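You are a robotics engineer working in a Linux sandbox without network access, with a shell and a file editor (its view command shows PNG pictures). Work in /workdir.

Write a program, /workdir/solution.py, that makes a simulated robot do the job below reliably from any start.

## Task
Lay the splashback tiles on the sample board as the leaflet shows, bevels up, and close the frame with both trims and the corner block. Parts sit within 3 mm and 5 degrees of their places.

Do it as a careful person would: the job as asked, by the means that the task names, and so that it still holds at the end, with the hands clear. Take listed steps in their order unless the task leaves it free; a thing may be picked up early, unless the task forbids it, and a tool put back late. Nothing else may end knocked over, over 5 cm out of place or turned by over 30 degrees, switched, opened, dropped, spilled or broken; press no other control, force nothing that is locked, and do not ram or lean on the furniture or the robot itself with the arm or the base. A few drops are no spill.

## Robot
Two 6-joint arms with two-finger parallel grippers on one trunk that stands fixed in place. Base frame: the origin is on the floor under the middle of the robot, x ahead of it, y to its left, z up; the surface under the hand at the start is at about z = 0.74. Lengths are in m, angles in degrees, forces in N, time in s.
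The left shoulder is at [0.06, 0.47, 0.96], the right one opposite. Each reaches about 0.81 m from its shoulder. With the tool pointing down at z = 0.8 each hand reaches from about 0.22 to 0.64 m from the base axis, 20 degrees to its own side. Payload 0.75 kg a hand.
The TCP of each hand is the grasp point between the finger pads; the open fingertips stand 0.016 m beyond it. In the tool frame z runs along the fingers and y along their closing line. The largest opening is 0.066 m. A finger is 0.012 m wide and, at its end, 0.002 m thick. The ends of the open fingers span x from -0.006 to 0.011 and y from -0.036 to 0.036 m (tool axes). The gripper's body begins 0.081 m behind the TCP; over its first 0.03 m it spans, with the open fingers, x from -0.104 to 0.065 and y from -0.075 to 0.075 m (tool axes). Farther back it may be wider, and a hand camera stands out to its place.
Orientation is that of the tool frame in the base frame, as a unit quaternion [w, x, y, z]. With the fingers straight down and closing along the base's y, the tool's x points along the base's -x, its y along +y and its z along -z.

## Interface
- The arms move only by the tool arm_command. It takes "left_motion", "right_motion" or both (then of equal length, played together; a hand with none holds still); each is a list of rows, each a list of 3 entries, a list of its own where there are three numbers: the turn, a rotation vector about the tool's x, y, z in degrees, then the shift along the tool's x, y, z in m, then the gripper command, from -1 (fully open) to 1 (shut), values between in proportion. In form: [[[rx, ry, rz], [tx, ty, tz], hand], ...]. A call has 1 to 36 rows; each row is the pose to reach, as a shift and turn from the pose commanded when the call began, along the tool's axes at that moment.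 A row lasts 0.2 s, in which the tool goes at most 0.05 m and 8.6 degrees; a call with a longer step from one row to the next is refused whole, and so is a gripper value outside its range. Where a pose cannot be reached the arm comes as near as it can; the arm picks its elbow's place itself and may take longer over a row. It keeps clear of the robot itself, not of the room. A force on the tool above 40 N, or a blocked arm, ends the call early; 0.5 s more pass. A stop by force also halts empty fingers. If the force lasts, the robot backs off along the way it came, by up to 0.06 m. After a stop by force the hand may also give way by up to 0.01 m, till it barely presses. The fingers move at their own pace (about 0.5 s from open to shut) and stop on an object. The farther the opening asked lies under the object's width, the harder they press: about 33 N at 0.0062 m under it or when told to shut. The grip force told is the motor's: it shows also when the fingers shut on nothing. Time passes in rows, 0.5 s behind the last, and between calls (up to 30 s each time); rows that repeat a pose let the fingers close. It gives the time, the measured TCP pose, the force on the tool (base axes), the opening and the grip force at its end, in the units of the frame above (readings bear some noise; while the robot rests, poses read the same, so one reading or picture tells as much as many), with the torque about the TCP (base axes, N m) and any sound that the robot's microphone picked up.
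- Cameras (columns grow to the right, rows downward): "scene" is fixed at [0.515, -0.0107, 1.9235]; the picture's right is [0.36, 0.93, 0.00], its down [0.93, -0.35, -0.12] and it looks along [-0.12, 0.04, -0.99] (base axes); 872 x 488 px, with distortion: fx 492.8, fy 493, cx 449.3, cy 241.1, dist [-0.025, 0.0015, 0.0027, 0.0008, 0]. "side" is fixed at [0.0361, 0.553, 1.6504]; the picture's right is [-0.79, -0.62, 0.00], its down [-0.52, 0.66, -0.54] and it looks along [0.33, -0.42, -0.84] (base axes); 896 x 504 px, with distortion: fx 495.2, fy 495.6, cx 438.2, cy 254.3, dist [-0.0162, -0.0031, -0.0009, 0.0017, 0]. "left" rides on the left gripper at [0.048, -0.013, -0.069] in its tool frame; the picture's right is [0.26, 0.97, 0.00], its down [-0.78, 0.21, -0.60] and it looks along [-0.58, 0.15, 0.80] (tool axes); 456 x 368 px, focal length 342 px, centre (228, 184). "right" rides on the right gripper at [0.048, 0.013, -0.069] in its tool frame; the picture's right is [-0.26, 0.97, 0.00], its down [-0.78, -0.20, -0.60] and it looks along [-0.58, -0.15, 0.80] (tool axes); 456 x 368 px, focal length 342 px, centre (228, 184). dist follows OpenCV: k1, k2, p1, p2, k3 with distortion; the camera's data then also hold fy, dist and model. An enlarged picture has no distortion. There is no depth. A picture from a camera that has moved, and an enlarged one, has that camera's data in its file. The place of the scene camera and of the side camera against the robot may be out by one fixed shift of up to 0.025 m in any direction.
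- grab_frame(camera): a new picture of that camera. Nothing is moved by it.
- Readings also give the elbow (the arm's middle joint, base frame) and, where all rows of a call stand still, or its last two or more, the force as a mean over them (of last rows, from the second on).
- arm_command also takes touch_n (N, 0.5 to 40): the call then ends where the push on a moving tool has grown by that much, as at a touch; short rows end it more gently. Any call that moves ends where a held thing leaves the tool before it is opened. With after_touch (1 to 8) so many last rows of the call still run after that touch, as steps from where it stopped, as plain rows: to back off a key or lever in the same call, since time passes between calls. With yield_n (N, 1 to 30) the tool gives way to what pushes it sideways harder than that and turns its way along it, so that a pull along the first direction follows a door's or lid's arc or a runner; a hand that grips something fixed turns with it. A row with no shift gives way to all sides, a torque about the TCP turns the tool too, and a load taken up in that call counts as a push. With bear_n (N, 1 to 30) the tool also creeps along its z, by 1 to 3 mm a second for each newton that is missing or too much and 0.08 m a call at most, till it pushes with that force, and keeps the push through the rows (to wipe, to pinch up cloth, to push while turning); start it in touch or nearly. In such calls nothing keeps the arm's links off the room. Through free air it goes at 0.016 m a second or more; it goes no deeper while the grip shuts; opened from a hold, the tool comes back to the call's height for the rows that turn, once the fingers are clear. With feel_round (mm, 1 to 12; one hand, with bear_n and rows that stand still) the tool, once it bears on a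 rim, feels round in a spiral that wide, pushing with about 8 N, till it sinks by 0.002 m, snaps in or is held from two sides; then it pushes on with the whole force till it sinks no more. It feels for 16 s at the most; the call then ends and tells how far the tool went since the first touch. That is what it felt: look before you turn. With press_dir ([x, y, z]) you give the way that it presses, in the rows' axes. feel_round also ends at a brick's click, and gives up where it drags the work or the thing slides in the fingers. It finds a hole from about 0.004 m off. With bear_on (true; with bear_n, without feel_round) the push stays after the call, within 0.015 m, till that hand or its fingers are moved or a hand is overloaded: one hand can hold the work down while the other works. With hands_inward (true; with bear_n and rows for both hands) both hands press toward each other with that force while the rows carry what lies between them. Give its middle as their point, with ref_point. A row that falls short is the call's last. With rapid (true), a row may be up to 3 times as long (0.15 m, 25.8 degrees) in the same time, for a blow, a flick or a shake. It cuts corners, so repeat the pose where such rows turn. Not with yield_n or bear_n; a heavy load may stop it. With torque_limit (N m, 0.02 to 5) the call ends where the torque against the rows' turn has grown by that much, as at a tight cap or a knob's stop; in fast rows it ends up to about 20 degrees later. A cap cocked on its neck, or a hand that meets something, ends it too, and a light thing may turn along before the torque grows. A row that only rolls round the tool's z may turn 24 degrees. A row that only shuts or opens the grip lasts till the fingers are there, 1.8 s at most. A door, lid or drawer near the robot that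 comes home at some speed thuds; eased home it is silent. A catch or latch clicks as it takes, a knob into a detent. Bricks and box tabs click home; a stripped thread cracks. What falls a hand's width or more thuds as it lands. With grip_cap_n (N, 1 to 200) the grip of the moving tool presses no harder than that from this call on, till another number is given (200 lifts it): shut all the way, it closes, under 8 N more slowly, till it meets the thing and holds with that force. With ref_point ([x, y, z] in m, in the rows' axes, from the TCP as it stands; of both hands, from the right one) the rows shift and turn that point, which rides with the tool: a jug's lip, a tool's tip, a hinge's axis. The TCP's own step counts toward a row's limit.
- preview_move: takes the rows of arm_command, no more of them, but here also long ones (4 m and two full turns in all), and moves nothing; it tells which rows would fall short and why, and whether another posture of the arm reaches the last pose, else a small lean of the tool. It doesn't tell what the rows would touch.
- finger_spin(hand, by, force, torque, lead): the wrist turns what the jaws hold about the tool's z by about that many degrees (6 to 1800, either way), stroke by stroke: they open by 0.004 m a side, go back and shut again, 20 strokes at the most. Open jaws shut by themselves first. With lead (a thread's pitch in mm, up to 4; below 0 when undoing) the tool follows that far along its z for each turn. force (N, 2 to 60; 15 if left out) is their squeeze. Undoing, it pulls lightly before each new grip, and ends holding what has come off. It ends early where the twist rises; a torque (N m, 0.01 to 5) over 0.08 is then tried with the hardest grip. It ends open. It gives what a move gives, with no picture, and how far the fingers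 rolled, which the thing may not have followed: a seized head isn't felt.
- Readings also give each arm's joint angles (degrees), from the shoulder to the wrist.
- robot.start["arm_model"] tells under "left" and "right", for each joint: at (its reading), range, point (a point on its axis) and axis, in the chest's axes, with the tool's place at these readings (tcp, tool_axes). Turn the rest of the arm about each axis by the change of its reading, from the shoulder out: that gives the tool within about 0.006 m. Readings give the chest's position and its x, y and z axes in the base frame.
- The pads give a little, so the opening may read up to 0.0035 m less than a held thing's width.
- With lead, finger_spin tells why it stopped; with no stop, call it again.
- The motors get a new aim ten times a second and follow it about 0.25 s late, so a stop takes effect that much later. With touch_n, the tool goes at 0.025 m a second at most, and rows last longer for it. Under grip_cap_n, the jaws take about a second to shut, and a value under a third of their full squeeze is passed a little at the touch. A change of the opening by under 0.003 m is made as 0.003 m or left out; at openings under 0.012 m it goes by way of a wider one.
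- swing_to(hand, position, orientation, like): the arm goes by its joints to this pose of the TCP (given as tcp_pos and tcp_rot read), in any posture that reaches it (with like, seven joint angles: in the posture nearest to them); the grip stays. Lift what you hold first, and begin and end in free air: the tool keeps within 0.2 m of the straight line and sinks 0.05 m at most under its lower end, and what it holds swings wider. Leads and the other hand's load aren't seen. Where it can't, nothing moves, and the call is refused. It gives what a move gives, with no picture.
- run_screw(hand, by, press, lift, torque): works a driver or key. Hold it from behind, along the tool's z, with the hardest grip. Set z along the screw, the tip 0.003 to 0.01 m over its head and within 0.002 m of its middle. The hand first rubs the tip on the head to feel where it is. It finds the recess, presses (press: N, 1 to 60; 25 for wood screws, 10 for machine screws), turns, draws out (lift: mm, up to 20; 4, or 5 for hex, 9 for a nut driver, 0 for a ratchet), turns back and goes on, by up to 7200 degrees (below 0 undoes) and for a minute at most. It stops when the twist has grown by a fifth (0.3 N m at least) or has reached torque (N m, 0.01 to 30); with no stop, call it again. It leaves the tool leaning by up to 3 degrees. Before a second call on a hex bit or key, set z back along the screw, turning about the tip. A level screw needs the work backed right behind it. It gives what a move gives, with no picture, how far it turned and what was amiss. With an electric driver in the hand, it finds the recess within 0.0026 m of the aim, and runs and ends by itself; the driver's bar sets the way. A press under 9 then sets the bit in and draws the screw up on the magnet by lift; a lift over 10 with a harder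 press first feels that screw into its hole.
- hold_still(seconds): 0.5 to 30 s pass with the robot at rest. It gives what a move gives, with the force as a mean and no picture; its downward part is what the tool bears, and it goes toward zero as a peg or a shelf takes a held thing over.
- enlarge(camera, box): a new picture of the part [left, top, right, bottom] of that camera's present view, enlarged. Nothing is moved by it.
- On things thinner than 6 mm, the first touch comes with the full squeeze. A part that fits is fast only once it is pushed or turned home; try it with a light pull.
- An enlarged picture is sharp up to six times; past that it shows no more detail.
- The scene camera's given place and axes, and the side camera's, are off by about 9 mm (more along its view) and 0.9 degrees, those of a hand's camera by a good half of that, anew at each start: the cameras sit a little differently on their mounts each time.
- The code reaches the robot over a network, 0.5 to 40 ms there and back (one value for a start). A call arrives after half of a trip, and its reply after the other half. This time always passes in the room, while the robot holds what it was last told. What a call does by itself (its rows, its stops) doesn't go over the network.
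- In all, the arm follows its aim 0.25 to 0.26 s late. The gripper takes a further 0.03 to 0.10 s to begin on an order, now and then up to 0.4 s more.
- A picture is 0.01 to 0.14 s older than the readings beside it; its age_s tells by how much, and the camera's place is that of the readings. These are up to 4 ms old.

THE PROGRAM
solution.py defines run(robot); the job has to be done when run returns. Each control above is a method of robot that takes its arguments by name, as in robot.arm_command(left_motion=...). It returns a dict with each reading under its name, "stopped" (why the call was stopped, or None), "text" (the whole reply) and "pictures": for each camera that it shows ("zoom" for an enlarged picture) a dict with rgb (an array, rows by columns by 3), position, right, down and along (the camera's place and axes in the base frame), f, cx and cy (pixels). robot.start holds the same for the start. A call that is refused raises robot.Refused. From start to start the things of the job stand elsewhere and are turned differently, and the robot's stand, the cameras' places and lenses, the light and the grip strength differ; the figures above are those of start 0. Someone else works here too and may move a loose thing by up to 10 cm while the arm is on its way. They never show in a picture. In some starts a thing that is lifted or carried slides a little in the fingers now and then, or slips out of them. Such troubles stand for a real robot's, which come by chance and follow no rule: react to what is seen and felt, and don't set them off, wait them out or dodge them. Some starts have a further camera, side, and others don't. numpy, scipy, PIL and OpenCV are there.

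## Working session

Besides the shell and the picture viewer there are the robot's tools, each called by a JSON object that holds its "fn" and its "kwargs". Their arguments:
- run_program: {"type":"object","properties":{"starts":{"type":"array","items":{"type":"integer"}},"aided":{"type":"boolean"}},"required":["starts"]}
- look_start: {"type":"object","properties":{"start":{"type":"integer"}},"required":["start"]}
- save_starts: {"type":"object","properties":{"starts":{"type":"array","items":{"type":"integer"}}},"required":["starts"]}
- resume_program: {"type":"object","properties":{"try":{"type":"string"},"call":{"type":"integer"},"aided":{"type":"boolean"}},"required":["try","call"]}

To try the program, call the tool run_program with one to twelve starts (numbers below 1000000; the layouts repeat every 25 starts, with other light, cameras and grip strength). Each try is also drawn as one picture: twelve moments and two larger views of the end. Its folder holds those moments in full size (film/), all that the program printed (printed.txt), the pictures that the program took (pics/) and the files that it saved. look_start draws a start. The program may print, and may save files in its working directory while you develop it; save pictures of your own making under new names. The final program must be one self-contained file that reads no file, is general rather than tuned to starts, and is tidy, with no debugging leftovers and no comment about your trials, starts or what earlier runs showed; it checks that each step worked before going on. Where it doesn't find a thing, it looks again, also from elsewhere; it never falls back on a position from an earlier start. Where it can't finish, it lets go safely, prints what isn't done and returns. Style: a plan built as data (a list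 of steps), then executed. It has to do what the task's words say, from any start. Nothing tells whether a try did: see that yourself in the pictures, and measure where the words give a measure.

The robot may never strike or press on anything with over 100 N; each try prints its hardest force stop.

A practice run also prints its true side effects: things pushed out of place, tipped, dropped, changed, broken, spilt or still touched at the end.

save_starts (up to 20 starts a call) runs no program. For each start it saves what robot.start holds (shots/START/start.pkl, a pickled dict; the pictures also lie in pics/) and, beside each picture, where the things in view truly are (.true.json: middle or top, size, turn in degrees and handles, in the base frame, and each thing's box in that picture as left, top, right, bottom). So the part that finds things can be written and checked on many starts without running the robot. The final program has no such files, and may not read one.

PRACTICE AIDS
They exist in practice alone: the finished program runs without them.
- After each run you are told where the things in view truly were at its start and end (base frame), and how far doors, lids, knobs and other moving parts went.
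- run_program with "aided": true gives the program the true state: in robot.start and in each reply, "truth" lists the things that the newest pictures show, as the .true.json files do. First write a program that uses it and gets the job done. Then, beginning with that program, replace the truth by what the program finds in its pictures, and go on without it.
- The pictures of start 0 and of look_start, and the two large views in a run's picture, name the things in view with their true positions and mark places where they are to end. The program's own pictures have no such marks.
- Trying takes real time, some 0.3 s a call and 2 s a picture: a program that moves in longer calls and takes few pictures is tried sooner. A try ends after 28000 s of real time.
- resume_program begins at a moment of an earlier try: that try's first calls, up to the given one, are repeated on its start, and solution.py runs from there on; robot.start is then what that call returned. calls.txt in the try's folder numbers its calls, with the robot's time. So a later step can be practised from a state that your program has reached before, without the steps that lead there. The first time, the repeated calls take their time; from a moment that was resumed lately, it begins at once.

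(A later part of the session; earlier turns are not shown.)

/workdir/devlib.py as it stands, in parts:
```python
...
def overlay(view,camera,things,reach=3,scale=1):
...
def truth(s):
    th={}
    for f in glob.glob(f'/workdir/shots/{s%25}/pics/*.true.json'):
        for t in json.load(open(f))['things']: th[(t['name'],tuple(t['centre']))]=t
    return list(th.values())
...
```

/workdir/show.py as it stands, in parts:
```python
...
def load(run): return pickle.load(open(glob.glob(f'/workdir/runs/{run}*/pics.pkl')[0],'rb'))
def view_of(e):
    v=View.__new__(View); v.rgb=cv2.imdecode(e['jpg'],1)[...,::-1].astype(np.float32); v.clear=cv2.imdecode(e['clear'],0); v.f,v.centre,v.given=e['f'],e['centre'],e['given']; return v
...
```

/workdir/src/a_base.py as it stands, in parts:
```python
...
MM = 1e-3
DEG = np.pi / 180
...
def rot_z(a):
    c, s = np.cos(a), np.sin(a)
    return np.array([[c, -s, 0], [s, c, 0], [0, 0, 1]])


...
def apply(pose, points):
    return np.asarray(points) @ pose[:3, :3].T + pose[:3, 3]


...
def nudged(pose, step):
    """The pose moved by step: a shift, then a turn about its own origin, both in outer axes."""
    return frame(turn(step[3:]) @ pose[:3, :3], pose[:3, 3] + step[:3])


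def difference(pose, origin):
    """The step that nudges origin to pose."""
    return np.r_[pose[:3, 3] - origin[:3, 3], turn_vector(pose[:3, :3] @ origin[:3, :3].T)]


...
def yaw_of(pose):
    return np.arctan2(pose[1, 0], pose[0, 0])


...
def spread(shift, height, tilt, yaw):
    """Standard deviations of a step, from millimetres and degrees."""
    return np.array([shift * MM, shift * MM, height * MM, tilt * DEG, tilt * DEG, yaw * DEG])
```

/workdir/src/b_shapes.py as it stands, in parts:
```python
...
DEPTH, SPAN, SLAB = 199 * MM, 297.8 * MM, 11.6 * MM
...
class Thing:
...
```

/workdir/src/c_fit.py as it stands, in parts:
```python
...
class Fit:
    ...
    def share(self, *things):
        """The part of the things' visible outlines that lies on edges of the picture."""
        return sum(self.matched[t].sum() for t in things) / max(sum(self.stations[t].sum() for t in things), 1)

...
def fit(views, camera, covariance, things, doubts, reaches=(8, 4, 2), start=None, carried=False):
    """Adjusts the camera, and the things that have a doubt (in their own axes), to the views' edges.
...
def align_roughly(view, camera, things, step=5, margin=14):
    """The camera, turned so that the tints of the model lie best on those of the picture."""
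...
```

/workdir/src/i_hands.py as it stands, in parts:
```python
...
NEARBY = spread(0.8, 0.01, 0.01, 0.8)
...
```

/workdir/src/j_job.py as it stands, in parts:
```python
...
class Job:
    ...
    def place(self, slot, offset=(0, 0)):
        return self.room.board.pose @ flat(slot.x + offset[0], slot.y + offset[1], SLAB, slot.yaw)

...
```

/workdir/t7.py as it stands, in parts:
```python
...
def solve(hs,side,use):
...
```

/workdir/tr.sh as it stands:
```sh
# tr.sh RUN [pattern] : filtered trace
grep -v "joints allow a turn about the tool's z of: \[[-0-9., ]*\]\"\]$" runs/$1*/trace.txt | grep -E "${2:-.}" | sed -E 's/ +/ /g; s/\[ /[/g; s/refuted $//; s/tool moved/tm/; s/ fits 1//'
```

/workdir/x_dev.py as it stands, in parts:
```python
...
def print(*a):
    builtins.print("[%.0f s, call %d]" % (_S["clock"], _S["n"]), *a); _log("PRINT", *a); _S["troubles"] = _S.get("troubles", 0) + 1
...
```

{"fn": "run_program", "kwargs": {"starts": [37,31,45]}}

```text
start 37: the program ran to its end; ended at 482 s after 364 calls; force stops 0; side effects: none; picture: runs/023_start37/film.png
truly, at the start (base frame, m): black tile middle [0.238, 0.506, 0.745], turned -61.0 degrees; black tile middle [0.353, 0.312, 0.745], turned -96.0 degrees; black tile middle [0.248, -0.191, 0.745], turned -131.0 degrees; grey half tile middle [0.346, -0.26, 0.745], turned 167.0 degrees; grey tile middle [0.238, 0.356, 0.745], turned 159.0 degrees; grey tile middle [0.445, 0.446, 0.745], turned 65.0 degrees; grey half tile middle [0.439, -0.338, 0.745], turned -124.0 degrees; black tile middle [0.535, 0.34, 0.745], turned -174.0 degrees; green tile middle [0.234, -0.335, 0.745], turned 95.0 degrees; black tile middle [0.695, 0.365, 0.745], turned 102.0 degrees; grey half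 tile middle [0.5, -0.461, 0.745], turned -10.0 degrees; grey tile middle [0.355, 0.469, 0.745], turned -85.0 degrees; grey tile middle [0.436, 0.281, 0.745], turned -89.0 degrees; grey half tile middle [0.43, -0.204, 0.745], turned 156.0 degrees; short oak trim middle [0.614, -0.299, 0.747], turned 69.0 degrees; long oak trim middle [0.225, 0.146, 0.747], turned -98.0 degrees
truly, at the end (base frame, m): black tile middle [0.238, 0.506, 0.745], turned -61.0 degrees; black tile middle [0.49, 0.051, 0.757], turned 90.0 degrees; black tile middle [0.49, -0.048, 0.757], turned -90.0 degrees; grey half tile middle [0.346, -0.26, 0.745], turned 167.0 degrees; grey tile middle [0.238, 0.356, 0.745], turned 159.0 degrees; grey tile middle [0.445, 0.446, 0.745], turned 65.0 degrees; grey half tile middle [0.439, -0.338, 0.745], turned -124.0 degrees; black tile middle [0.49, 0.15, 0.757], turned 90.0 degrees; green tile middle [0.234, -0.335, 0.745], turned 95.0 degrees; black tile middle [0.695, 0.365, 0.745], turned 102.0 degrees; grey half tile middle [0.5, -0.461, 0.745], turned -10.0 degrees; grey tile middle [0.355, 0.469, 0.745], turned -85.0 degrees; grey tile middle [0.436, 0.281, 0.745], turned -89.0 degrees; grey half tile middle [0.43, -0.204, 0.745], turned 156.0 degrees; short oak trim middle [0.614, -0.299, 0.747], turned 69.0 degrees; long oak trim middle [0.225, 0.146, 0.747], turned -98.0 degrees
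[223 s, call 135] Trouble: the fingers do not get down beside the black tile.
[259 s, call 171] Trouble: the black tile does not go down.
[299 s, call 205] Trouble: the black tile does not go down.
[374 s, call 274] Trouble: the half tile is not where it should be.
[395 s, call 292] Trouble: the half tile is not where it should be.
[417 s, call 310] Trouble: the half tile is not where it should be.
[438 s, call 328] Trouble: the half tile is not where it should be.
[460 s, call 346] Trouble: the half tile is not where it should be.
[482 s, call 364] Trouble: the half tile is not where it should be.
dev abort
cpu 61 s

start 31: the program ran to its end; ended at 1700 s after 1043 calls; force stops 0; side effects: none; picture: runs/023_start31/film.png
truly, at the start (base frame, m): black tile middle [0.397, 0.467, 0.745], turned -79.0 degrees; black tile middle [0.498, 0.273, 0.745], turned -92.0 degrees; black tile middle [0.395, -0.232, 0.745], turned -81.0 degrees; grey half tile middle [0.475, -0.248, 0.745], turned -92.0 degrees; grey tile middle [0.405, 0.283, 0.745], turned 178.0 degrees; grey tile middle [0.575, 0.4, 0.745], turned -88.0 degrees; grey half tile middle [0.486, -0.419, 0.745], turned 99.0 degrees; black tile middle [0.728, 0.325, 0.745], turned -119.0 degrees; green tile middle [0.577, -0.351, 0.745], turned 66.0 degrees; black tile middle [0.77, 0.456, 0.745], turned 106.0 degrees; grey half tile middle [0.584, -0.542, 0.745], turned 167.0 degrees; grey tile middle [0.501, 0.531, 0.745], turned 41.0 degrees; grey tile middle [0.613, 0.234, 0.745], turned 84.0 degrees; grey half tile middle [0.547, -0.224, 0.745], turned -12.0 degrees; short oak trim middle [0.773, -0.335, 0.747], turned 154.0 degrees; long oak trim middle [0.374, 0.059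, 0.747], turned -103.0 degrees
truly, at the end (base frame, m): black tile middle [0.64, -0.098, 0.757], turned -90.0 degrees; black tile middle [0.64, 0.099, 0.757], turned -90.0 degrees; black tile middle [0.64, 0.001, 0.757], turned 90.0 degrees; grey half tile middle [0.491, 0.124, 0.757], turned -90.0 degrees; grey tile middle [0.591, -0.048, 0.757], turned -90.0 degrees; grey tile middle [0.591, 0.051, 0.757], turned -90.0 degrees; grey half tile middle [0.492, -0.122, 0.757], turned 90.0 degrees; black tile middle [0.542, 0.1, 0.757], turned 90.0 degrees; green tile middle [0.542, 0.001, 0.757], turned 90.0 degrees; black tile middle [0.542, -0.098, 0.757], turned 90.0 degrees; grey half tile middle [0.591, 0.124, 0.757], turned -180.0 degrees; grey tile middle [0.492, 0.05, 0.757], turned -90.0 degrees; grey tile middle [0.492, -0.048, 0.757], turned 90.0 degrees; grey half tile middle [0.591, -0.123, 0.757], turned 0.0 degrees; short oak trim middle [0.565, -0.157, 0.759], turned 0.0 degrees; long oak trim middle [0.457, 0.0, 0.759], turned -90.0 degrees
[1576 s, call 943] Trouble: the short trim cannot be set down as it is held.
[1604 s, call 963] Trouble: the short trim cannot be set down as it is held.
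[1630 s, call 983] Trouble: the short trim cannot be set down as it is held.
[1700 s, call 1043] Not done: the half tile in row 2, place 1.
cpu 157 s

start 45: the program ran to its end; ended at 1286 s after 829 calls; force stops 0; side effects: none; picture: runs/023_start45/film.png
truly, at the start (base frame, m): black tile middle [0.287, 0.579, 0.745], turned -48.0 degrees; black tile middle [0.383, 0.446, 0.745], turned -103.0 degrees; black tile middle [0.296, -0.031, 0.745], turned -35.0 degrees; grey half tile middle [0.475, -0.354, 0.745], turned 20.0 degrees; grey tile middle [0.272, 0.454, 0.745], turned -86.0 degrees; grey tile middle [0.446, 0.615, 0.745], turned 22.0 degrees; grey half tile middle [0.405, -0.059, 0.745], turned -83.0 degrees; black tile middle [0.564, 0.511, 0.745], turned -87.0 degrees; green tile middle [0.304, -0.232, 0.745], turned 101.0 degrees; black tile middle [0.699, 0.657, 0.745], turned -161.0 degrees; grey half tile middle [0.383, -0.177, 0.745], turned -105.0 degrees; grey tile middle [0.658, 0.5, 0.745], turned 101.0 degrees; grey tile middle [0.485, 0.449, 0.745], turned -96.0 degrees; grey half tile middle [0.493, -0.035, 0.745], turned 69.0 degrees; short oak trim middle [0.578, -0.171, 0.747], turned -84.0 degrees; long oak trim middle [0.265, 0.235, 0.747], turned -90.0 degrees
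truly, at the end (base frame, m): black tile middle [0.441, 0.3, 0.757], turned -90.0 degrees; black tile middle [0.54, 0.101, 0.757], turned 90.0 degrees; black tile middle [0.54, 0.3, 0.757], turned -90.0 degrees; grey half tile middle [0.39, 0.324, 0.757], turned 90.0 degrees; grey tile middle [0.392, 0.25, 0.757], turned -90.0 degrees; grey tile middle [0.491, 0.251, 0.757], turned -90.0 degrees; grey half tile middle [0.49, 0.324, 0.757], turned -90.0 degrees; black tile middle [0.54, 0.201, 0.757], turned -90.0 degrees; green tile middle [0.442, 0.201, 0.757], turned -90.0 degrees; black tile middle [0.442, 0.101, 0.757], turned 90.0 degrees; grey half tile middle [0.39, 0.078, 0.757], turned 90.0 degrees; grey tile middle [0.392, 0.152, 0.757], turned -90.0 degrees; grey tile middle [0.491, 0.151, 0.757], turned -90.0 degrees; grey half tile middle [0.491, 0.077, 0.757], turned 90.0 degrees; short oak trim middle [0.465, 0.043, 0.759], turned 180.0 degrees; long oak trim middle [0.357, 0.2, 0.759], turned -90.0 degrees
[724 s, call 460] Trouble: the right arm was stopped: stopped in row 5 (right hand): the held thing left the tool; the commanded pose is now the measured one.
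[816 s, call 524] Trouble: the right arm was stopped: stopped in row 12 (right hand): the held thing left the tool; the commanded pose is now the measured one.
[963 s, call 622] Trouble: the left arm was stopped: stopped in row 9 (left hand): the held thing left the tool; the commanded pose is now the measured one.
[1286 s, call 829] All tiles are laid and the frame is closed.
cpu 134 s
```

```bash
cd /workdir && cat sm.py && python3 sm.py 023 | cut -c1-330
```

```text
# one line per step: moves and where the newest tile ended
import sys,re,glob
for d in sorted(glob.glob('runs/%s*/trace.txt'%sys.argv[1])):
    print('==',d); line=''; seen={}
    for l in open(d):
        w=l.split()
        if 'DO (' in l:
            if line: print(line)
            line='%4.0f %s:'%(float(w[0]),re.sub(r"the |tile |in |row |place |[\[\]'(),]",'',l[l.index('DO')+3:].strip())[:28])
        elif 'CARRY' in l: line+=' C%s%s'%(w[3][0],re.search(r'tilt (\d+)',l).group(1))
        elif 'PUSH' in l: line+=' P%s'%w[3][0]
        elif 'BEAR_ON' in l: line+=' B%s'%w[3][0]+('' if '[0. 0. 0.]' in l else 'drag')
        elif 'bear_on:' in l: line+='(%s)'%w[-1]
        elif 'thread:' in l or ('set_down:' in l and 'False' in l): line+=' %s%s'%(w[2][0],w[-1][0])
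        elif "DROP" in l: line+=" DROP"+l[l.index("b("):l.index("|")].replace("b","")+")"
        elif "SCOUT" in l: line+=" SCOUT"
        elif 'PRINT' in l: line+=' !['+' '.join(w[3:])[:70]+']'
        elif 'survey:' in l:
            now=dict(x.split(':') for x in l[l.index('laid:')+5:].split())
                a=[float(x) for x in re.split('[,/]',v)]
                if k not in seen or max(abs(p-q) for p,q in zip(a,seen[k]))>0.45: line+=' %s:%.1f,%.1f'%(k,a[0],a[1])+('/%.0f'%a[2] if abs(a[2])>1 else ''); seen[k]=a
            if 'missing []' not in l: line+=' '+re.search(r'missing \[.*?\]',l).group(0)
    print(line)
== runs/023_start31/trace.txt
   0 prepare :
  78 lay black 1 1: Cl37 Pl Pl 0:1.0,-1.3 Pl Pl Pl Pl
 222 lay black 1 2: Cr35 Pr Pr Pr 1:-10.0,-4.4/2 Pr 1:1.0,-4.4 Pr 0:0.9,0.9 1:0.8,0.5
 358 lay black 1 3: Cl12 Cr37 Pr 2:-10.1,-2.4/2 Pr 2:0.9,-1.3 Pr 2:0.7,-0.5 Pr 2:0.7,0.4
 494 check black 1 1:
 494 lay half 2 1: Cr0 Cl22 3:-1.5,-17.0 Pl 3:-0.2,1.0
 570 lay grey 2 2: Cl37 Pl 4:-11.0,-4.1/-2 Pl 4:0.8,-2.3 Pr 4:1.0,1.0
 656 lay grey 2 3: Cl35 12:11.5,-1.0 Pr Pr 4:1.0,1.5 5:-13.9,-1.4 Pr 4:1.0,0.9 5:1.2,-1.4 Pr 4:1.0,1.6 5:1.5,1.7
 759 lay half 2 4: Cr22 6:-10.3,-1.4 Pr 6:1.4,-0.9 Pr 3:-0.2,1.0 6:1.3,1.4
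 822 check half 2 1: 3:-0.2,1.5
 822 lay black 3 1: Bldrag(-0.2) Cl22 7:-14.0,-1.3 Pl 3:1.2,1.2 4:1.5,3.2 7:1.7,-0.5 Pr 7:1.7,0.7
 922 lay green 3 2: Cr37 4:1.4,1.5 8:-11.7,-1.6 Pr 8:1.9,-0.8 Pr 8:1.7,1.1
 986 lay black 3 3: Bldrag(0.1) Bldrag(0.5) Cl37 Cr12 9:-11.8,-3.4 Pr 9:1.8,-3.3 Pr 9:1.5,1.3
1146 check black 3 1: 3:1.2,2.6
1146 lay half 4 1: Cr0 Cl12 3:1.2,1.4 10:-1.7,-12.2 Pl 4:1.4,2.0 10:0.5,0.3/-1
1214 lay half 4 4: Cr0 4:1.4,1.5 13:-2.9,8.5 Pr 13:-0.7,-2.6/3 Pr 13:2.1,-2.8/2
1276 lay grey 4 2: Cl12 11:-10.7,-3.1 Pl 10:0.5,1.3 11:2.5,-1.9 Pr 10:0.4,1.0 11:2.1,0.5
1340 lay grey 4 3: Cl30 Pr 12:-10.4,-1.9 Pr 10:0.4,1.0 12:2.0,0.8 13:2.1,-4.4
1402 check black 1 1: 3:1.2,2.8 10:0.3,1.2 12:1.9,-0.4 13:1.9,-2.6/2 Pr 3:1.2,1.2 11:2.1,1.0 12:2.1,1.4 13:1.9,1.6
1439 pin corner block on corner p: Cr0 tT 4:1.4,2.1 6:1.3,1.0 14:0.3,0.4 Br(0.3)
1484 pin long trim on near pins: Cr22 tF tF tF tT 14:-0.5,0.1 15:-0.3,-0.6 Br(0.7) Bl(0.4)
1561 pin short trim on right pins: Cr37 ![Trouble: the short trim cannot be set down as it is held.] Cr12 ![Trouble: the short trim cannot be set down as it is held.] Cr12 ![Trouble: the short trim cannot be set down as it is held.] Cr12 tT 2:0.9,-1.4 4:1.4,1.6 14:-0.5,-0.1 16:-0.5,-0.2 Br(-0.1) Br(-1.1)
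1694 check black 1 1: 3:1.2,2.8 ![Not done: the half tile in row 2, place 1.]
== runs/023_start37/trace.txt
   0 prepare :
  77 lay black 1 1: Cl0 0:-14.7,-4.4 Pl 0:0.8,-2.5 Pl 0:0.7,-0.7 Pl 0:0.6,0.4
 161 lay black 1 2: Cl12 1:-12.6,-0.6 Pl 1:0.8,-0.8 Pr ![Trouble: the fingers do not get down beside the black tile.]
 232 lay black 1 3: Cr22 sF sF ![Trouble: the black tile does not go down.] 1:0.8,1.1 Cr12 sF sF ![Trouble: the black tile does not go down.] Cr12 sF 2:-10.2,1.6 Pr 1:0.8,0.2 2:0.9,0.7
 363 check black 1 1:
 363 lay half 2 1: Cr43 ![Trouble: the half tile is not where it should be.] Cr43 ![Trouble: the half tile is not where it should be.] Cr43 ![Trouble: the half tile is not where it should be.] Cr43 ![Trouble: the half tile is not where it should be.] Cr43 ![Trouble: the half tile is not where it should be.] Cr43 ![Trouble: the h
== runs/023_start45/trace.txt
   0 prepare :
  80 lay black 1 1: Cl0 0:-12.5,-2.4 Pl 0:0.9,-0.9 Pl 0:0.9,-0.1
 143 lay black 1 2: Cl0 1:-12.0,-2.3 Pl 1:0.5,-0.2 Pl 0:0.8,1.2 1:0.3,1.4
 208 lay black 1 3: Cl12 0:0.8,0.4 2:-13.4,0.3 Pl 0:0.8,0.9 2:1.1,0.4
 257 check black 1 1:
 257 lay half 2 1: Cl22 3:-10.7,-2.0 Pl 3:0.4,-0.7/2 Pl 0:0.8,1.2 3:0.4,1.1
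 318 lay grey 2 2: Cl0 3:0.5,2.2 4:-9.4,-2.7 Pl 3:0.5,0.7 4:0.0,-1.4/1 Pl 4:0.1,1.6
 381 lay grey 2 3: Cl0 5:-13.4,0.4 Pl 5:0.6,0.7/1
 427 lay half 2 4: Cl30 0:0.5,1.0 6:-0.1,-12.9 Pr 6:0.6,-0.1/-2 Pr 5:0.5,1.5 6:0.4,0.7
 490 check half 2 1: 0:0.8,1.4
 490 lay black 3 1: Cl0 0:0.5,1.0 7:-12.7,-2.1 Pl 4:1.0,1.4 7:1.3,-0.9 Pl 7:1.2,0.7
 551 lay green 3 2: Cr43 0:0.8,0.2 Pl 0:0.8,1.2 Pl 8:-17.1,-0.1/2 Pl 1:0.9,1.1 5:1.3,1.2 8:1.7,1.2
 638 lay black 3 3: Cl30 9:-5.9,-2.1 Pl 0:0.9,0.3 6:1.2,0.4 9:0.5,-1.4/2 Pr 0:0.9,1.2 5:1.2,1.7 9:0.7,0.3/1
 709 check black 3 1: 0:1.0,0.2
 709 lay half 4 1: Cr0 ![Trouble: the right arm was stopped: stopped in row 5 (right hand): the] 0:1.0,1.0 Cr0 Cl0 10:-1.0,-13.0 Pl 10:-0.2,0.8
 803 lay half 4 4: Cr35 ![Trouble: the right arm was stopped: stopped in row 12 (right hand): th] 0:1.0,0.2 3:0.8,1.3 Cr35 0:0.9,1.0 3:0.7,0.7 13:-0.7,6.1 Pl 13:-0.6,-2.2 Pl 0:0.9,0.3 13:0.6,-2.2
 892 lay grey 4 2: Cl0 0:0.9,1.2 11:-11.3,-1.6 Pl 0:0.9,0.3 11:2.1,-1.1 Pl 0:0.9,1.0 11:1.8,1.0
 948 lay grey 4 3: Cl22 ![Trouble: the left arm was stopped: stopped in row 9 (left hand): the h] 3:0.8,1.4 9:0.8,1.0 Cl0 3:0.8,0.7 9:0.7,0.3 12:-11.5,-0.3 Pl 9:1.8,0.2 11:1.8,0.3 12:2.1,-0.9
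1028 check black 1 1: 0:1.0,0.2 6:1.4,0.4 Pr 0:0.9,1.2 Pr 0:0.9,0.4 13:0.6,-0.3 Pr 0:0.9,1.3 11:1.8,1.8 12:1.9,1.9 13:0.1,1.7 0:1.0,0.2 10:-0.1,1.4
1128 pin corner block on corner p: Cr12 tT 0:0.9,1.1 14:-0.1,-0.1 Bl(0.3)
1175 pin long trim on near pins: Cl12 tT 10:-0.2,0.8 15:-0.0,-0.1 Bl(0.2) Bl(0.1)
1219 pin short trim on right pins: Cr37 tT 6:1.4,-0.1 13:0.1,0.4 16:-0.2,0.2 Bl(0.2) Bl(-0.4)
1280 check black 1 1: 3:0.8,1.4 10:-0.2,1.3 14:-0.2,-0.1/-1 ![All tiles are laid and the frame is closed.]
```

View /workdir/runs/023_start45/film.png

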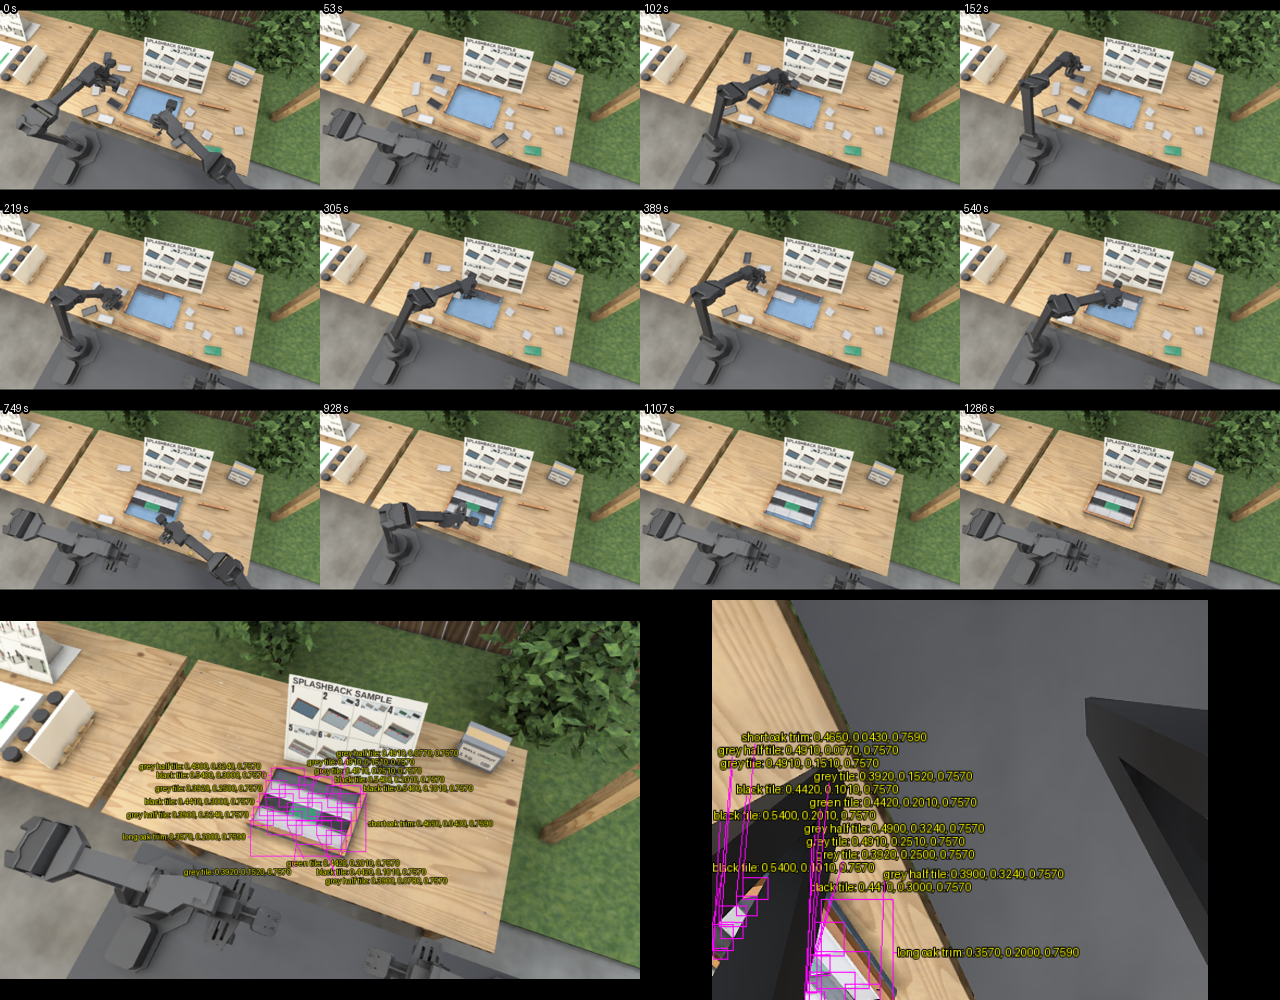

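```bash
cd /workdir && ls runs/023_start37 | grep -v state; bash tr.sh 023_start37 | awk '($1>=212 && $1<=260) || ($1>=362 && $1<=380)' | cut -c1-290
```

```text
calls.txt
film
film.png
pics
pics.pkl
printed.txt
solution.py
trace.txt
 214.7 131 survey: pics to #35; 17 parts, missing []; laid: 0:0.7,0.4/-0.2 1:0.8,-0.8/-0.1
 214.7 131 PUSH right black tile shift [0.4 5.4 0. ] tilt 25 cost 0.3 expect slot[1.2 0.7 -0. ] max 1.2
 220.2 133 look#36 True share 0.52 of 105 tm [-1. 1.3 1.6] [-0.4 -0. -0.1] refuted ['black tile']
 221.4 134 set_fingers: asked 0.0 width 0.0 force 24.6
 221.4 134 settle x0 [-0.9 0.9] -> [-0.9 0.9]
 223.0 135 glide: miss [-0.9 1.5 6.7] rot [0.2 -0.2 0.5] F [-13.1 -14.3 13.3]
 223.0 135 descend: miss [-0.9 1.5 6.7] rot [0.2 -0.2 0.5] F [-13.1 -14.3 13.3]
 223.0 135 !! trouble in push the fingers do not get down beside the black tile
 223.0 135 PRINT Trouble: the fingers do not get down beside the black tile.
 223.0 135 LET_GO 
 224.2 136 glide: miss [1.7 1.8 5.9] rot [0.4 -0.7 0.1] F [6.4 6.6 -4. ]
 231.7 152 survey: pics to #48; 17 parts, missing []; laid: 0:0.6,0.7/-0.2 1:0.8,-0.4/-0.1
 231.7 152 DO ('lay', ['the black tile in row 1, place 3'])
 231.7 152 CARRY right black tile [253.9 -200.7 740. ] cost 1.5 tilt 22 off 0 spots 31
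 238.3 154 look#49 True share 0.96 of 121 tm [0.9 -2. -3.3] [-0. -0.3 -0.2] black tile [54. 13.] [54. 13.] vs guess [-0.2 0.1 0. -0. -0. -0.2] b(-266.9 -389.5 -0.0 | -0.0 -0.0 49.1) 
 238.3 154 TAKE 
 239.5 156 settle x0 [0.1 -1.2] -> [0.1 -1.2]
 241.1 157 glide: miss [0.1 -0.6 0.5] rot [-0.1 0.1 -0. ] F [-2.2 -4.7 3.4]
 241.1 157 descend: miss [0.1 -0.6 0.5] rot [-0.1 0.1 -0. ] F [-2.2 -4.7 3.4]
 242.2 158 set_fingers: asked 40.1 width 48.0 force 27.0
 242.2 158 take: width 48.0 miss [0.2 -0.4 0.4] rot [-0. 0.1 -0. ] F [-2.9 -5. 3.8]
 242.2 158 PUT 
 248.5 160 look#50 True share 0.60 of 81 tm [-0.5 0.9 1.1] [-0. 0. 0.1] black tile [37. 12.] [39. 13.] vs guess [-0.5 0.1 2.4 0.4 -0.1 -0.1] b(-42.7 -250.1 39.9 | 0.2 0.3 -89.9) slot[-17.5 -2.2 28.3] max 28.6 refuted ['board']
 249.7 161 glide: miss [2.2 0.8 2.5] rot [0.6 -0.6 0.2] F [-8.7 -8. 5.2]
 251.9 164 settle x3 [2.1 0.7 2.4 0.7] -> [-0.1 -0.5 0. -0.5]
 253.2 165 glide: miss [0.9 1.1 10.6] rot [0.2 -0.3 0.4] F [-7.7 -9.6 18. ]
 253.2 165 set_down: False
 255.1 167 look#51 True fits 3 share 0.60 of 80 tm [0. 0. 0.] [-0. -0. -0.] black tile [36. 12.] [39. 13.] vs guess [0. 0.1 0.2 0. -0.1 -0.2] b(-41.0 -250.9 37.8 | -0.1 -0.2 -89.9) slot[-15.7 -3. 26.2] max 26.4 refuted ['board']
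 256.3 168 glide: miss [-1.7 -2.4 -3.9] rot [-0.5 0.3 -0.2] F [1.2 0.6 1.2]
 257.8 170 settle x2 [-1.5 -2.3 -1.9 -2.3] -> [-0.7 0.1 -0.7 0.1]
 258.9 171 glide: miss [1.3 0.6 10.2] rot [0.2 -0.3 -0.1] F [-12.9 -13.6 20.1]
 258.9 171 set_down: False
 258.9 171 !! trouble in put the black tile does not go down
 258.9 171 !! trouble in carry the black tile does not go down
 258.9 171 PRINT Trouble: the black tile does not go down.
 258.9 171 LET_GO 
 362.7 260 survey: pics to #84; 17 parts, missing []; laid: 0:0.6,0.7/-0.0 1:0.8,0.2/-0.1 2:0.9,0.7/-0.0
 362.7 260 DO ('check', ['the black tile in row 1, place 1'])
 362.7 272 survey: pics to #96; 17 parts, missing []; laid: 0:0.6,0.8/0.0 1:0.8,0.2/-0.1 2:0.8,0.5/-0.1
 362.7 272 DO ('lay', ['the half tile in row 2, place 1'])
 362.7 272 CARRY right half tile [509.3 -470. 740. ] cost 4.8 tilt 43 off 0 spots 36
 373.6 274 look#97 False fits 8 share 0.56 of 531 tm [0.7 -0.2 0.4] [-0.3 -0.2 0.1] half tile [13. 13.] [26. 26.] vs guess [0. 0. 0. -0. -0. 0.] b(-14.1 -661.4 -0.0 | -0.0 0.0 80.2) 
 373.6 274 !! trouble in carry the half tile is not where it should be
 373.6 274 PRINT Trouble: the half tile is not where it should be.
 373.6 274 LET_GO 
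 375.5 275 glide: miss [0.4 -0.4 -0.2] rot [-0. -0. -0.] F [1.4 -0.4 -1.9]
```

```bash
cd /workdir && bash tr.sh 023_start37 | awk '($1<=80)' | grep -E "look#|alibr|survey" | cut -c1-250; python3 show.py 023_start37 12 13 14 15 16 36 50 97
```

```text
 4.0 14 survey: pics to #11; 17 parts, missing []; laid: 
 22.8 20 look#12 True share 0.64 of 614 tm [-5.4 -2.4 11.4] [0.4 -1.4 0.7] refuted ['half tile']
 27.3 22 look#13 True share 0.84 of 539 tm [9.8 -5.3 -2.5] [1.1 0.4 0.3] 
 31.6 24 look#14 True share 0.41 of 96 tm [1.8 -3.9 -3.4] [-0.5 -0.6 -0.9] refuted ['green tile']
 41.3 27 look#15 True share 0.47 of 484 tm [-0.3 -11. -4. ] [0.4 2.6 0.5] refuted ['black tile', 'green tile', 'half tile']
 46.0 29 look#16 True share 0.87 of 452 tm [1.5 -1.2 -4.4] [1.1 0.2 0.4] 
 46.0 29 calibrate: errors [-1.5 -0.3 -1. 2.9 -0.8 -3.7] [-8.3 -9.4 -1.6]
 57.4 37 look#17 True share 0.82 of 609 tm [-1. -4.1 -0.8] [-1. 3.7 2.2] 
 61.9 39 look#18 True share 0.92 of 426 tm [2.3 1.4 0.2] [0.2 -0. 0. ] 
 65.6 41 look#19 True share 0.98 of 156 tm [-2.1 -5.2 -0.3] [-0.3 -0.3 -0.1] 
 73.3 43 look#20 True share 0.79 of 608 tm [-0.8 -0.2 -1. ] [-0.3 0.2 0. ] 
 77.0 45 look#21 True share 0.87 of 501 tm [-0.4 1. 0.3] [0.2 -0.1 -0.1] 
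 77.0 45 calibrate: errors [1.6 -0.1 -0. -3.6 2.4 1. ] [6.4 -8.3 -1. ]
```

View /workdir/v/a.jpg

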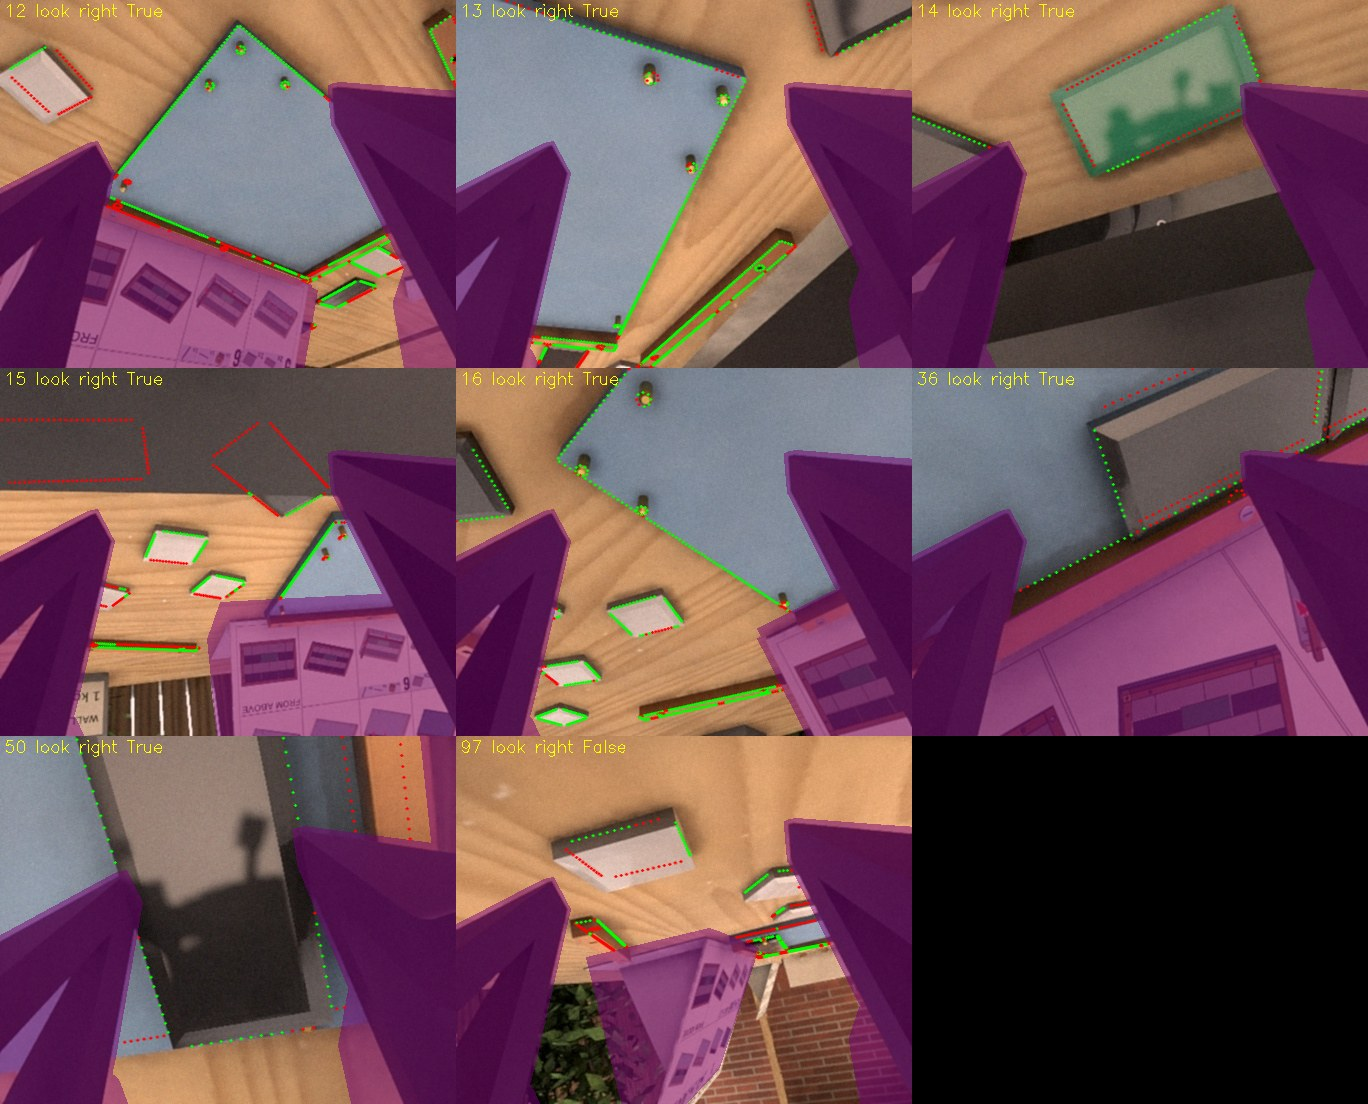

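```bash
cd /workdir && cat > t28.py <<'E'
# first survey against the truth
from show import *
import sys
def compare(parts,board,s,verbose=True):
    T=truth(s); P=[];Q=[]
    for p in parts:
        if p.kind=='corner block': continue
        t=min(T,key=lambda t:np.linalg.norm(np.array(t['centre'][:2])-p.place[:2])); P.append(p.place[:2]); Q.append(t['centre'][:2])
    P,Q=np.array(P),np.array(Q); p0,q0=P-P.mean(0),Q-Q.mean(0)
    a=np.arctan2((p0[:,0]*q0[:,1]-p0[:,1]*q0[:,0]).sum(),(p0*q0).sum()); Rm=rot_z(a)[:2,:2]
    r=(p0@Rm.T-q0)/MM; sc=((p0@Rm.T)*q0).sum()/(q0**2).sum()
    c=(apply(board.pose,(-DEPTH/2,-SPAN/2,0))[:2]-P.mean(0))@Rm.T+Q.mean(0)
    print('shift',(P-Q).mean(0)/MM,'yaw %.2f scale %.4f rms %.1f max %.1f board'%(a/DEG,sc,np.sqrt((r**2).mean()),np.abs(r).max()),c/MM,'%.2f'%((yaw_of(board.pose)+a)/DEG))
    if verbose:
        for q,x in zip(Q,r): print('  ',q,x)
if __name__=='__main__':
  for d in sorted(glob.glob('runs/%s*'%sys.argv[1])):
    f=sorted(glob.glob(d+'/state*.pkl'))[0]; cam,_,_,th,_=pickle.load(open(f,'rb')); th=[Thing(*t) for t in th]
    print(d,end=' '); compare(th[1:],th[0],int(d.split('start')[1]),len(sys.argv)>2)
E
python3 t28.py 023_start37 v; python3 t28.py 02
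```

```text
runs/023_start37 shift [ 3.6  -9.06] yaw -0.57 scale 1.0006 rms 0.6 max 1.7 board [414.9  50.5] 0.01
   [0.69 0.36] [1.15 1.75]
   [0.44 0.28] [-0.23  0.53]
   [0.45 0.45] [-0.05  0.02]
   [0.54 0.34] [0.63 0.01]
   [0.24 0.51] [-0.01 -1.23]
   [0.35 0.31] [-0.09 -0.3 ]
   [0.35 0.47] [-0.54  0.25]
   [ 0.25 -0.19] [-0.34  0.84]
   [0.24 0.36] [-0.09 -0.52]
   [ 0.23 -0.34] [-0.88  0.66]
   [ 0.5  -0.46] [ 0.35 -0.97]
   [ 0.43 -0.2 ] [ 0.18 -0.41]
   [ 0.35 -0.26] [-0.71 -0.08]
   [ 0.44 -0.34] [-0.27 -0.2 ]
   [0.23 0.15] [-0.06  0.05]
   [ 0.61 -0.3 ] [ 0.96 -0.4 ]
runs/020_start5 shift [ 1.32 -9.97] yaw 0.63 scale 0.9996 rms 0.3 max 0.7 board [464.87 -49.66] 0.02
runs/021_start12 shift [  1.12 -15.08] yaw 0.59 scale 1.0005 rms 0.4 max 0.9 board [415.15  50.2 ] 0.01
runs/022_start3 shift [-4.74 -5.73] yaw 0.46 scale 0.9998 rms 0.3 max 0.7 board [564.99 -49.68] 0.02
runs/023_start31 shift [-33.78  -6.51] yaw 0.34 scale 0.9997 rms 0.4 max 0.7 board [564.98   0.09] 0.03
runs/023_start37 shift [ 3.6  -9.06] yaw -0.57 scale 1.0006 rms 0.6 max 1.7 board [414.9  50.5] 0.01
runs/023_start45 shift [ 10.39 -16.84] yaw 0.36 scale 0.9998 rms 0.3 max 0.7 board [464.94 200.37] -0.03
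```

```bash
cd /workdir && cat > t29.py <<'E'
from show import *
L=load('023_start37'); ims=[]; rng=np.random.default_rng(0)
for i in (12,13,14,15,16):
    e=L[i]; v=view_of(e); th=[Thing(*t) for t in e['before']]
    print(i,'prior sd',np.sqrt(np.diag(e['covariance']))/np.r_[[MM]*3,[DEG]*3],'found',difference(e['camera'],e['camera0'])/np.r_[[MM]*3,[DEG]*3])
    cov=np.diag(spread(25,12,3,3)**2); res=[]
    for k in range(14):
        st=nudged(e['camera'],rng.normal(0,1,6)*spread(6,8,1.5,1)*(k>0))
        st=align_roughly(v,st,th) if k>1 else st
        tt=[Thing(t.kind,t.pose) for t in th]
        f=fit([v],e['camera0'],cov,tt,dict.fromkeys(tt[1:],NEARBY),(20,12,8,4,2,2),st)
        res.append((sum(m.sum() for m in f.matched.values()),f.share(*tt),f,tt))
    print('  ',[(int(r[0]),round(r[1],2)) for r in res])
    b=max(res,key=lambda r:r[0]); print('   best vs found',difference(b[2].camera,e['camera'])/np.r_[[MM]*3,[DEG]*3])
    ims.append(overlay(v,b[2].camera,b[3],2,1))
ims.append(cv2.resize(view_of(L[12]).rgb[...,::-1].astype(np.uint8),None,fx=1,fy=1))
cv2.imwrite('v/a.jpg',np.vstack([np.hstack(ims[:3]),np.hstack(ims[3:])]),[1,90])
E
python3 t29.py
```

```text
12 prior sd [26.6  26.24  7.42  2.37  2.25  2.81] found [-6.73 -3.39  9.97  0.36 -1.4   0.72]
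   [(394, np.float64(0.64)), (393, np.float64(0.64)), (394, np.float64(0.64)), (393, np.float64(0.64)), (394, np.float64(0.64)), (394, np.float64(0.64)), (393, np.float64(0.64)), (394, np.float64(0.64)), (393, np.float64(0.64)), (393, np.float64(0.64)), (393, np.float64(0.64)), (393, np.float64(0.64)), (393, np.float64(0.64)), (394, np.float64(0.64))]
   best vs found [-0.33  0.24  0.36 -0.07 -0.05 -0.03]
13 prior sd [1.93 2.19 1.69 0.48 0.46 0.23] found [10.95 -5.97 -3.57  1.02  0.49  0.29]
   [(471, np.float64(0.86)), (471, np.float64(0.86)), (471, np.float64(0.86)), (471, np.float64(0.86)), (471, np.float64(0.86)), (471, np.float64(0.86)), (470, np.float64(0.86)), (471, np.float64(0.86)), (471, np.float64(0.86)), (471, np.float64(0.86)), (471, np.float64(0.86)), (471, np.float64(0.86)), (471, np.float64(0.86)), (471, np.float64(0.86))]
   best vs found [ 0.86  0.02 -8.88  1.02  1.22 -0.3 ]
14 prior sd [3.67 2.4  1.49 0.48 0.42 0.35] found [ 1.89 -3.24 -3.6  -0.54 -0.57 -0.8 ]
   [(93, np.float64(0.99)), (93, np.float64(0.99)), (93, np.float64(0.99)), (93, np.float64(0.99)), (93, np.float64(0.99)), (93, np.float64(0.99)), (93, np.float64(0.99)), (93, np.float64(0.99)), (93, np.float64(0.99)), (93, np.float64(0.99)), (93, np.float64(0.99)), (93, np.float64(0.99)), (93, np.float64(0.99)), (93, np.float64(0.99))]
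   best vs found [ 4.44 -7.9  -9.68  1.79  1.45  1.01]
15 prior sd [1.54 2.19 1.57 0.33 0.37 0.29] found [  2.47 -12.15  -1.36   0.4    2.6    0.46]
   [(316, np.float64(0.66)), (315, np.float64(0.66)), (316, np.float64(0.66)), (317, np.float64(0.66)), (315, np.float64(0.66)), (315, np.float64(0.66)), (315, np.float64(0.66)), (316, np.float64(0.66)), (318, np.float64(0.66)), (315, np.float64(0.66)), (314, np.float64(0.65)), (315, np.float64(0.66)), (316, np.float64(0.66)), (315, np.float64(0.66))]
   best vs found [ 5.7  -9.   -1.05  1.5   0.61  0.78]
16 prior sd [1.54 1.47 1.41 0.26 0.27 0.2 ] found [ 1.31 -3.74 -3.77  1.18  0.52  0.3 ]
   [(408, np.float64(0.91)), (408, np.float64(0.91)), (407, np.float64(0.91)), (407, np.float64(0.91)), (408, np.float64(0.91)), (408, np.float64(0.91)), (407, np.float64(0.91)), (408, np.float64(0.91)), (407, np.float64(0.91)), (408, np.float64(0.91)), (407, np.float64(0.91)), (407, np.float64(0.91)), (408, np.float64(0.91)), (408, np.float64(0.91))]
   best vs found [-0.52 -1.63 -3.23 -0.15 -0.32  0.21]
```

View /workdir/v/a.jpg

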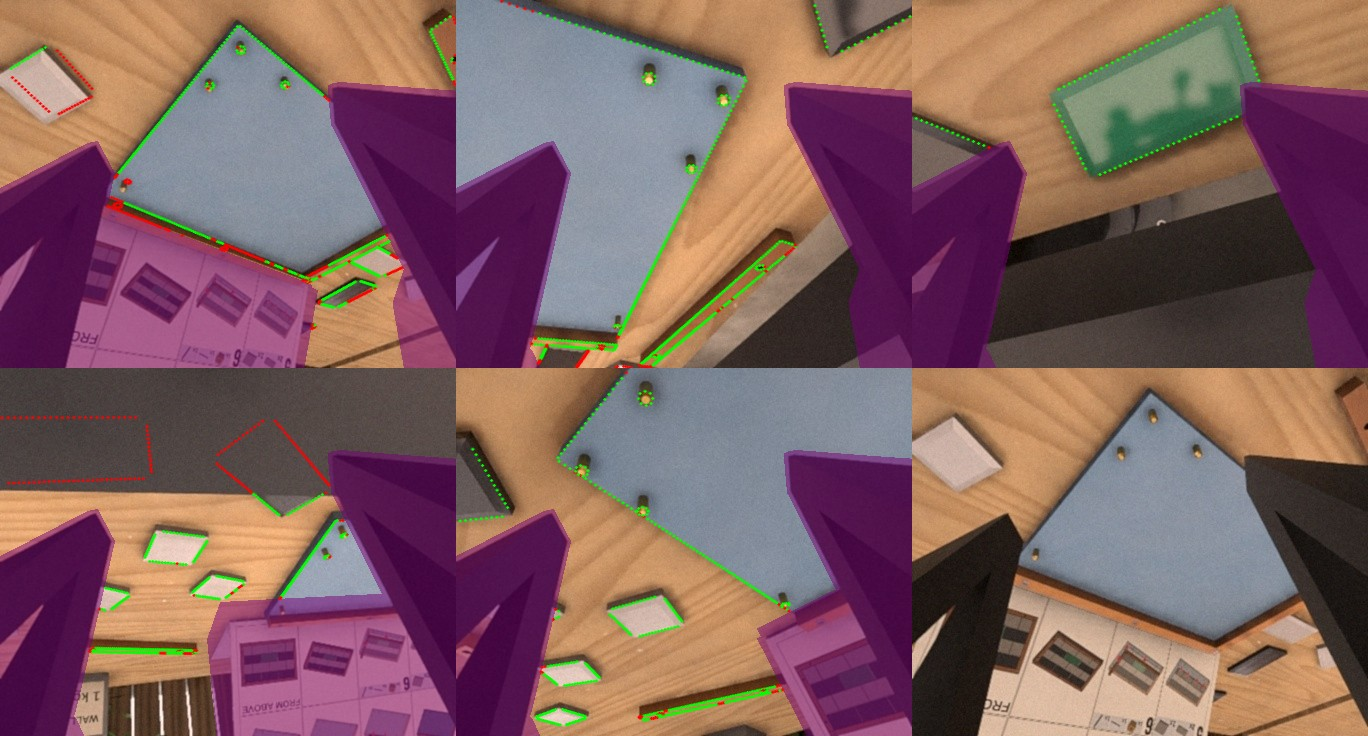

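```bash
cd /workdir && python3 - <<'E'
from show import *
for run in ('021','022','023_start31','023_start45','023_start37'):
    L=load(run)
    for side in ('left','right'):
        d=[]
        for e in L:
            if e['tag']=='look %s True'%side:
                x=difference(e['camera'],e['camera0']); d.append(x@np.linalg.solve(e['covariance'],x))
        d=np.array(d); print(run,side,len(d),'first',d[:5].round(),'rest pct',np.percentile(d[5:],[50,90,97,100]).round())
E
```

```text
021 left 40 first [4. 1. 2. 4. 1.] rest pct [1. 2. 2. 4.]
021 right 39 first [2. 3. 1. 1. 2.] rest pct [1. 1. 2. 2.]
022 left 25 first [2. 2. 1. 4. 2.] rest pct [2. 4. 6. 8.]
022 right 47 first [3. 5. 1. 1. 1.] rest pct [1. 2. 3. 3.]
023_start31 left 44 first [6. 2. 2. 4. 2.] rest pct [ 2.  3.  8. 11.]
023_start31 right 73 first [5. 2. 1. 0. 2.] rest pct [ 1.  4.  7. 10.]
023_start45 left 61 first [2. 0. 0. 0. 2.] rest pct [1. 2. 3. 4.]
023_start45 right 27 first [1. 0. 1. 1. 1.] rest pct [0. 1. 2. 2.]
023_start37 left 13 first [4. 1. 4. 3. 2.] rest pct [1. 2. 2. 2.]
023_start37 right 16 first [ 2. 42. 14. 73. 51.] rest pct [ 6. 28. 48. 56.]
```

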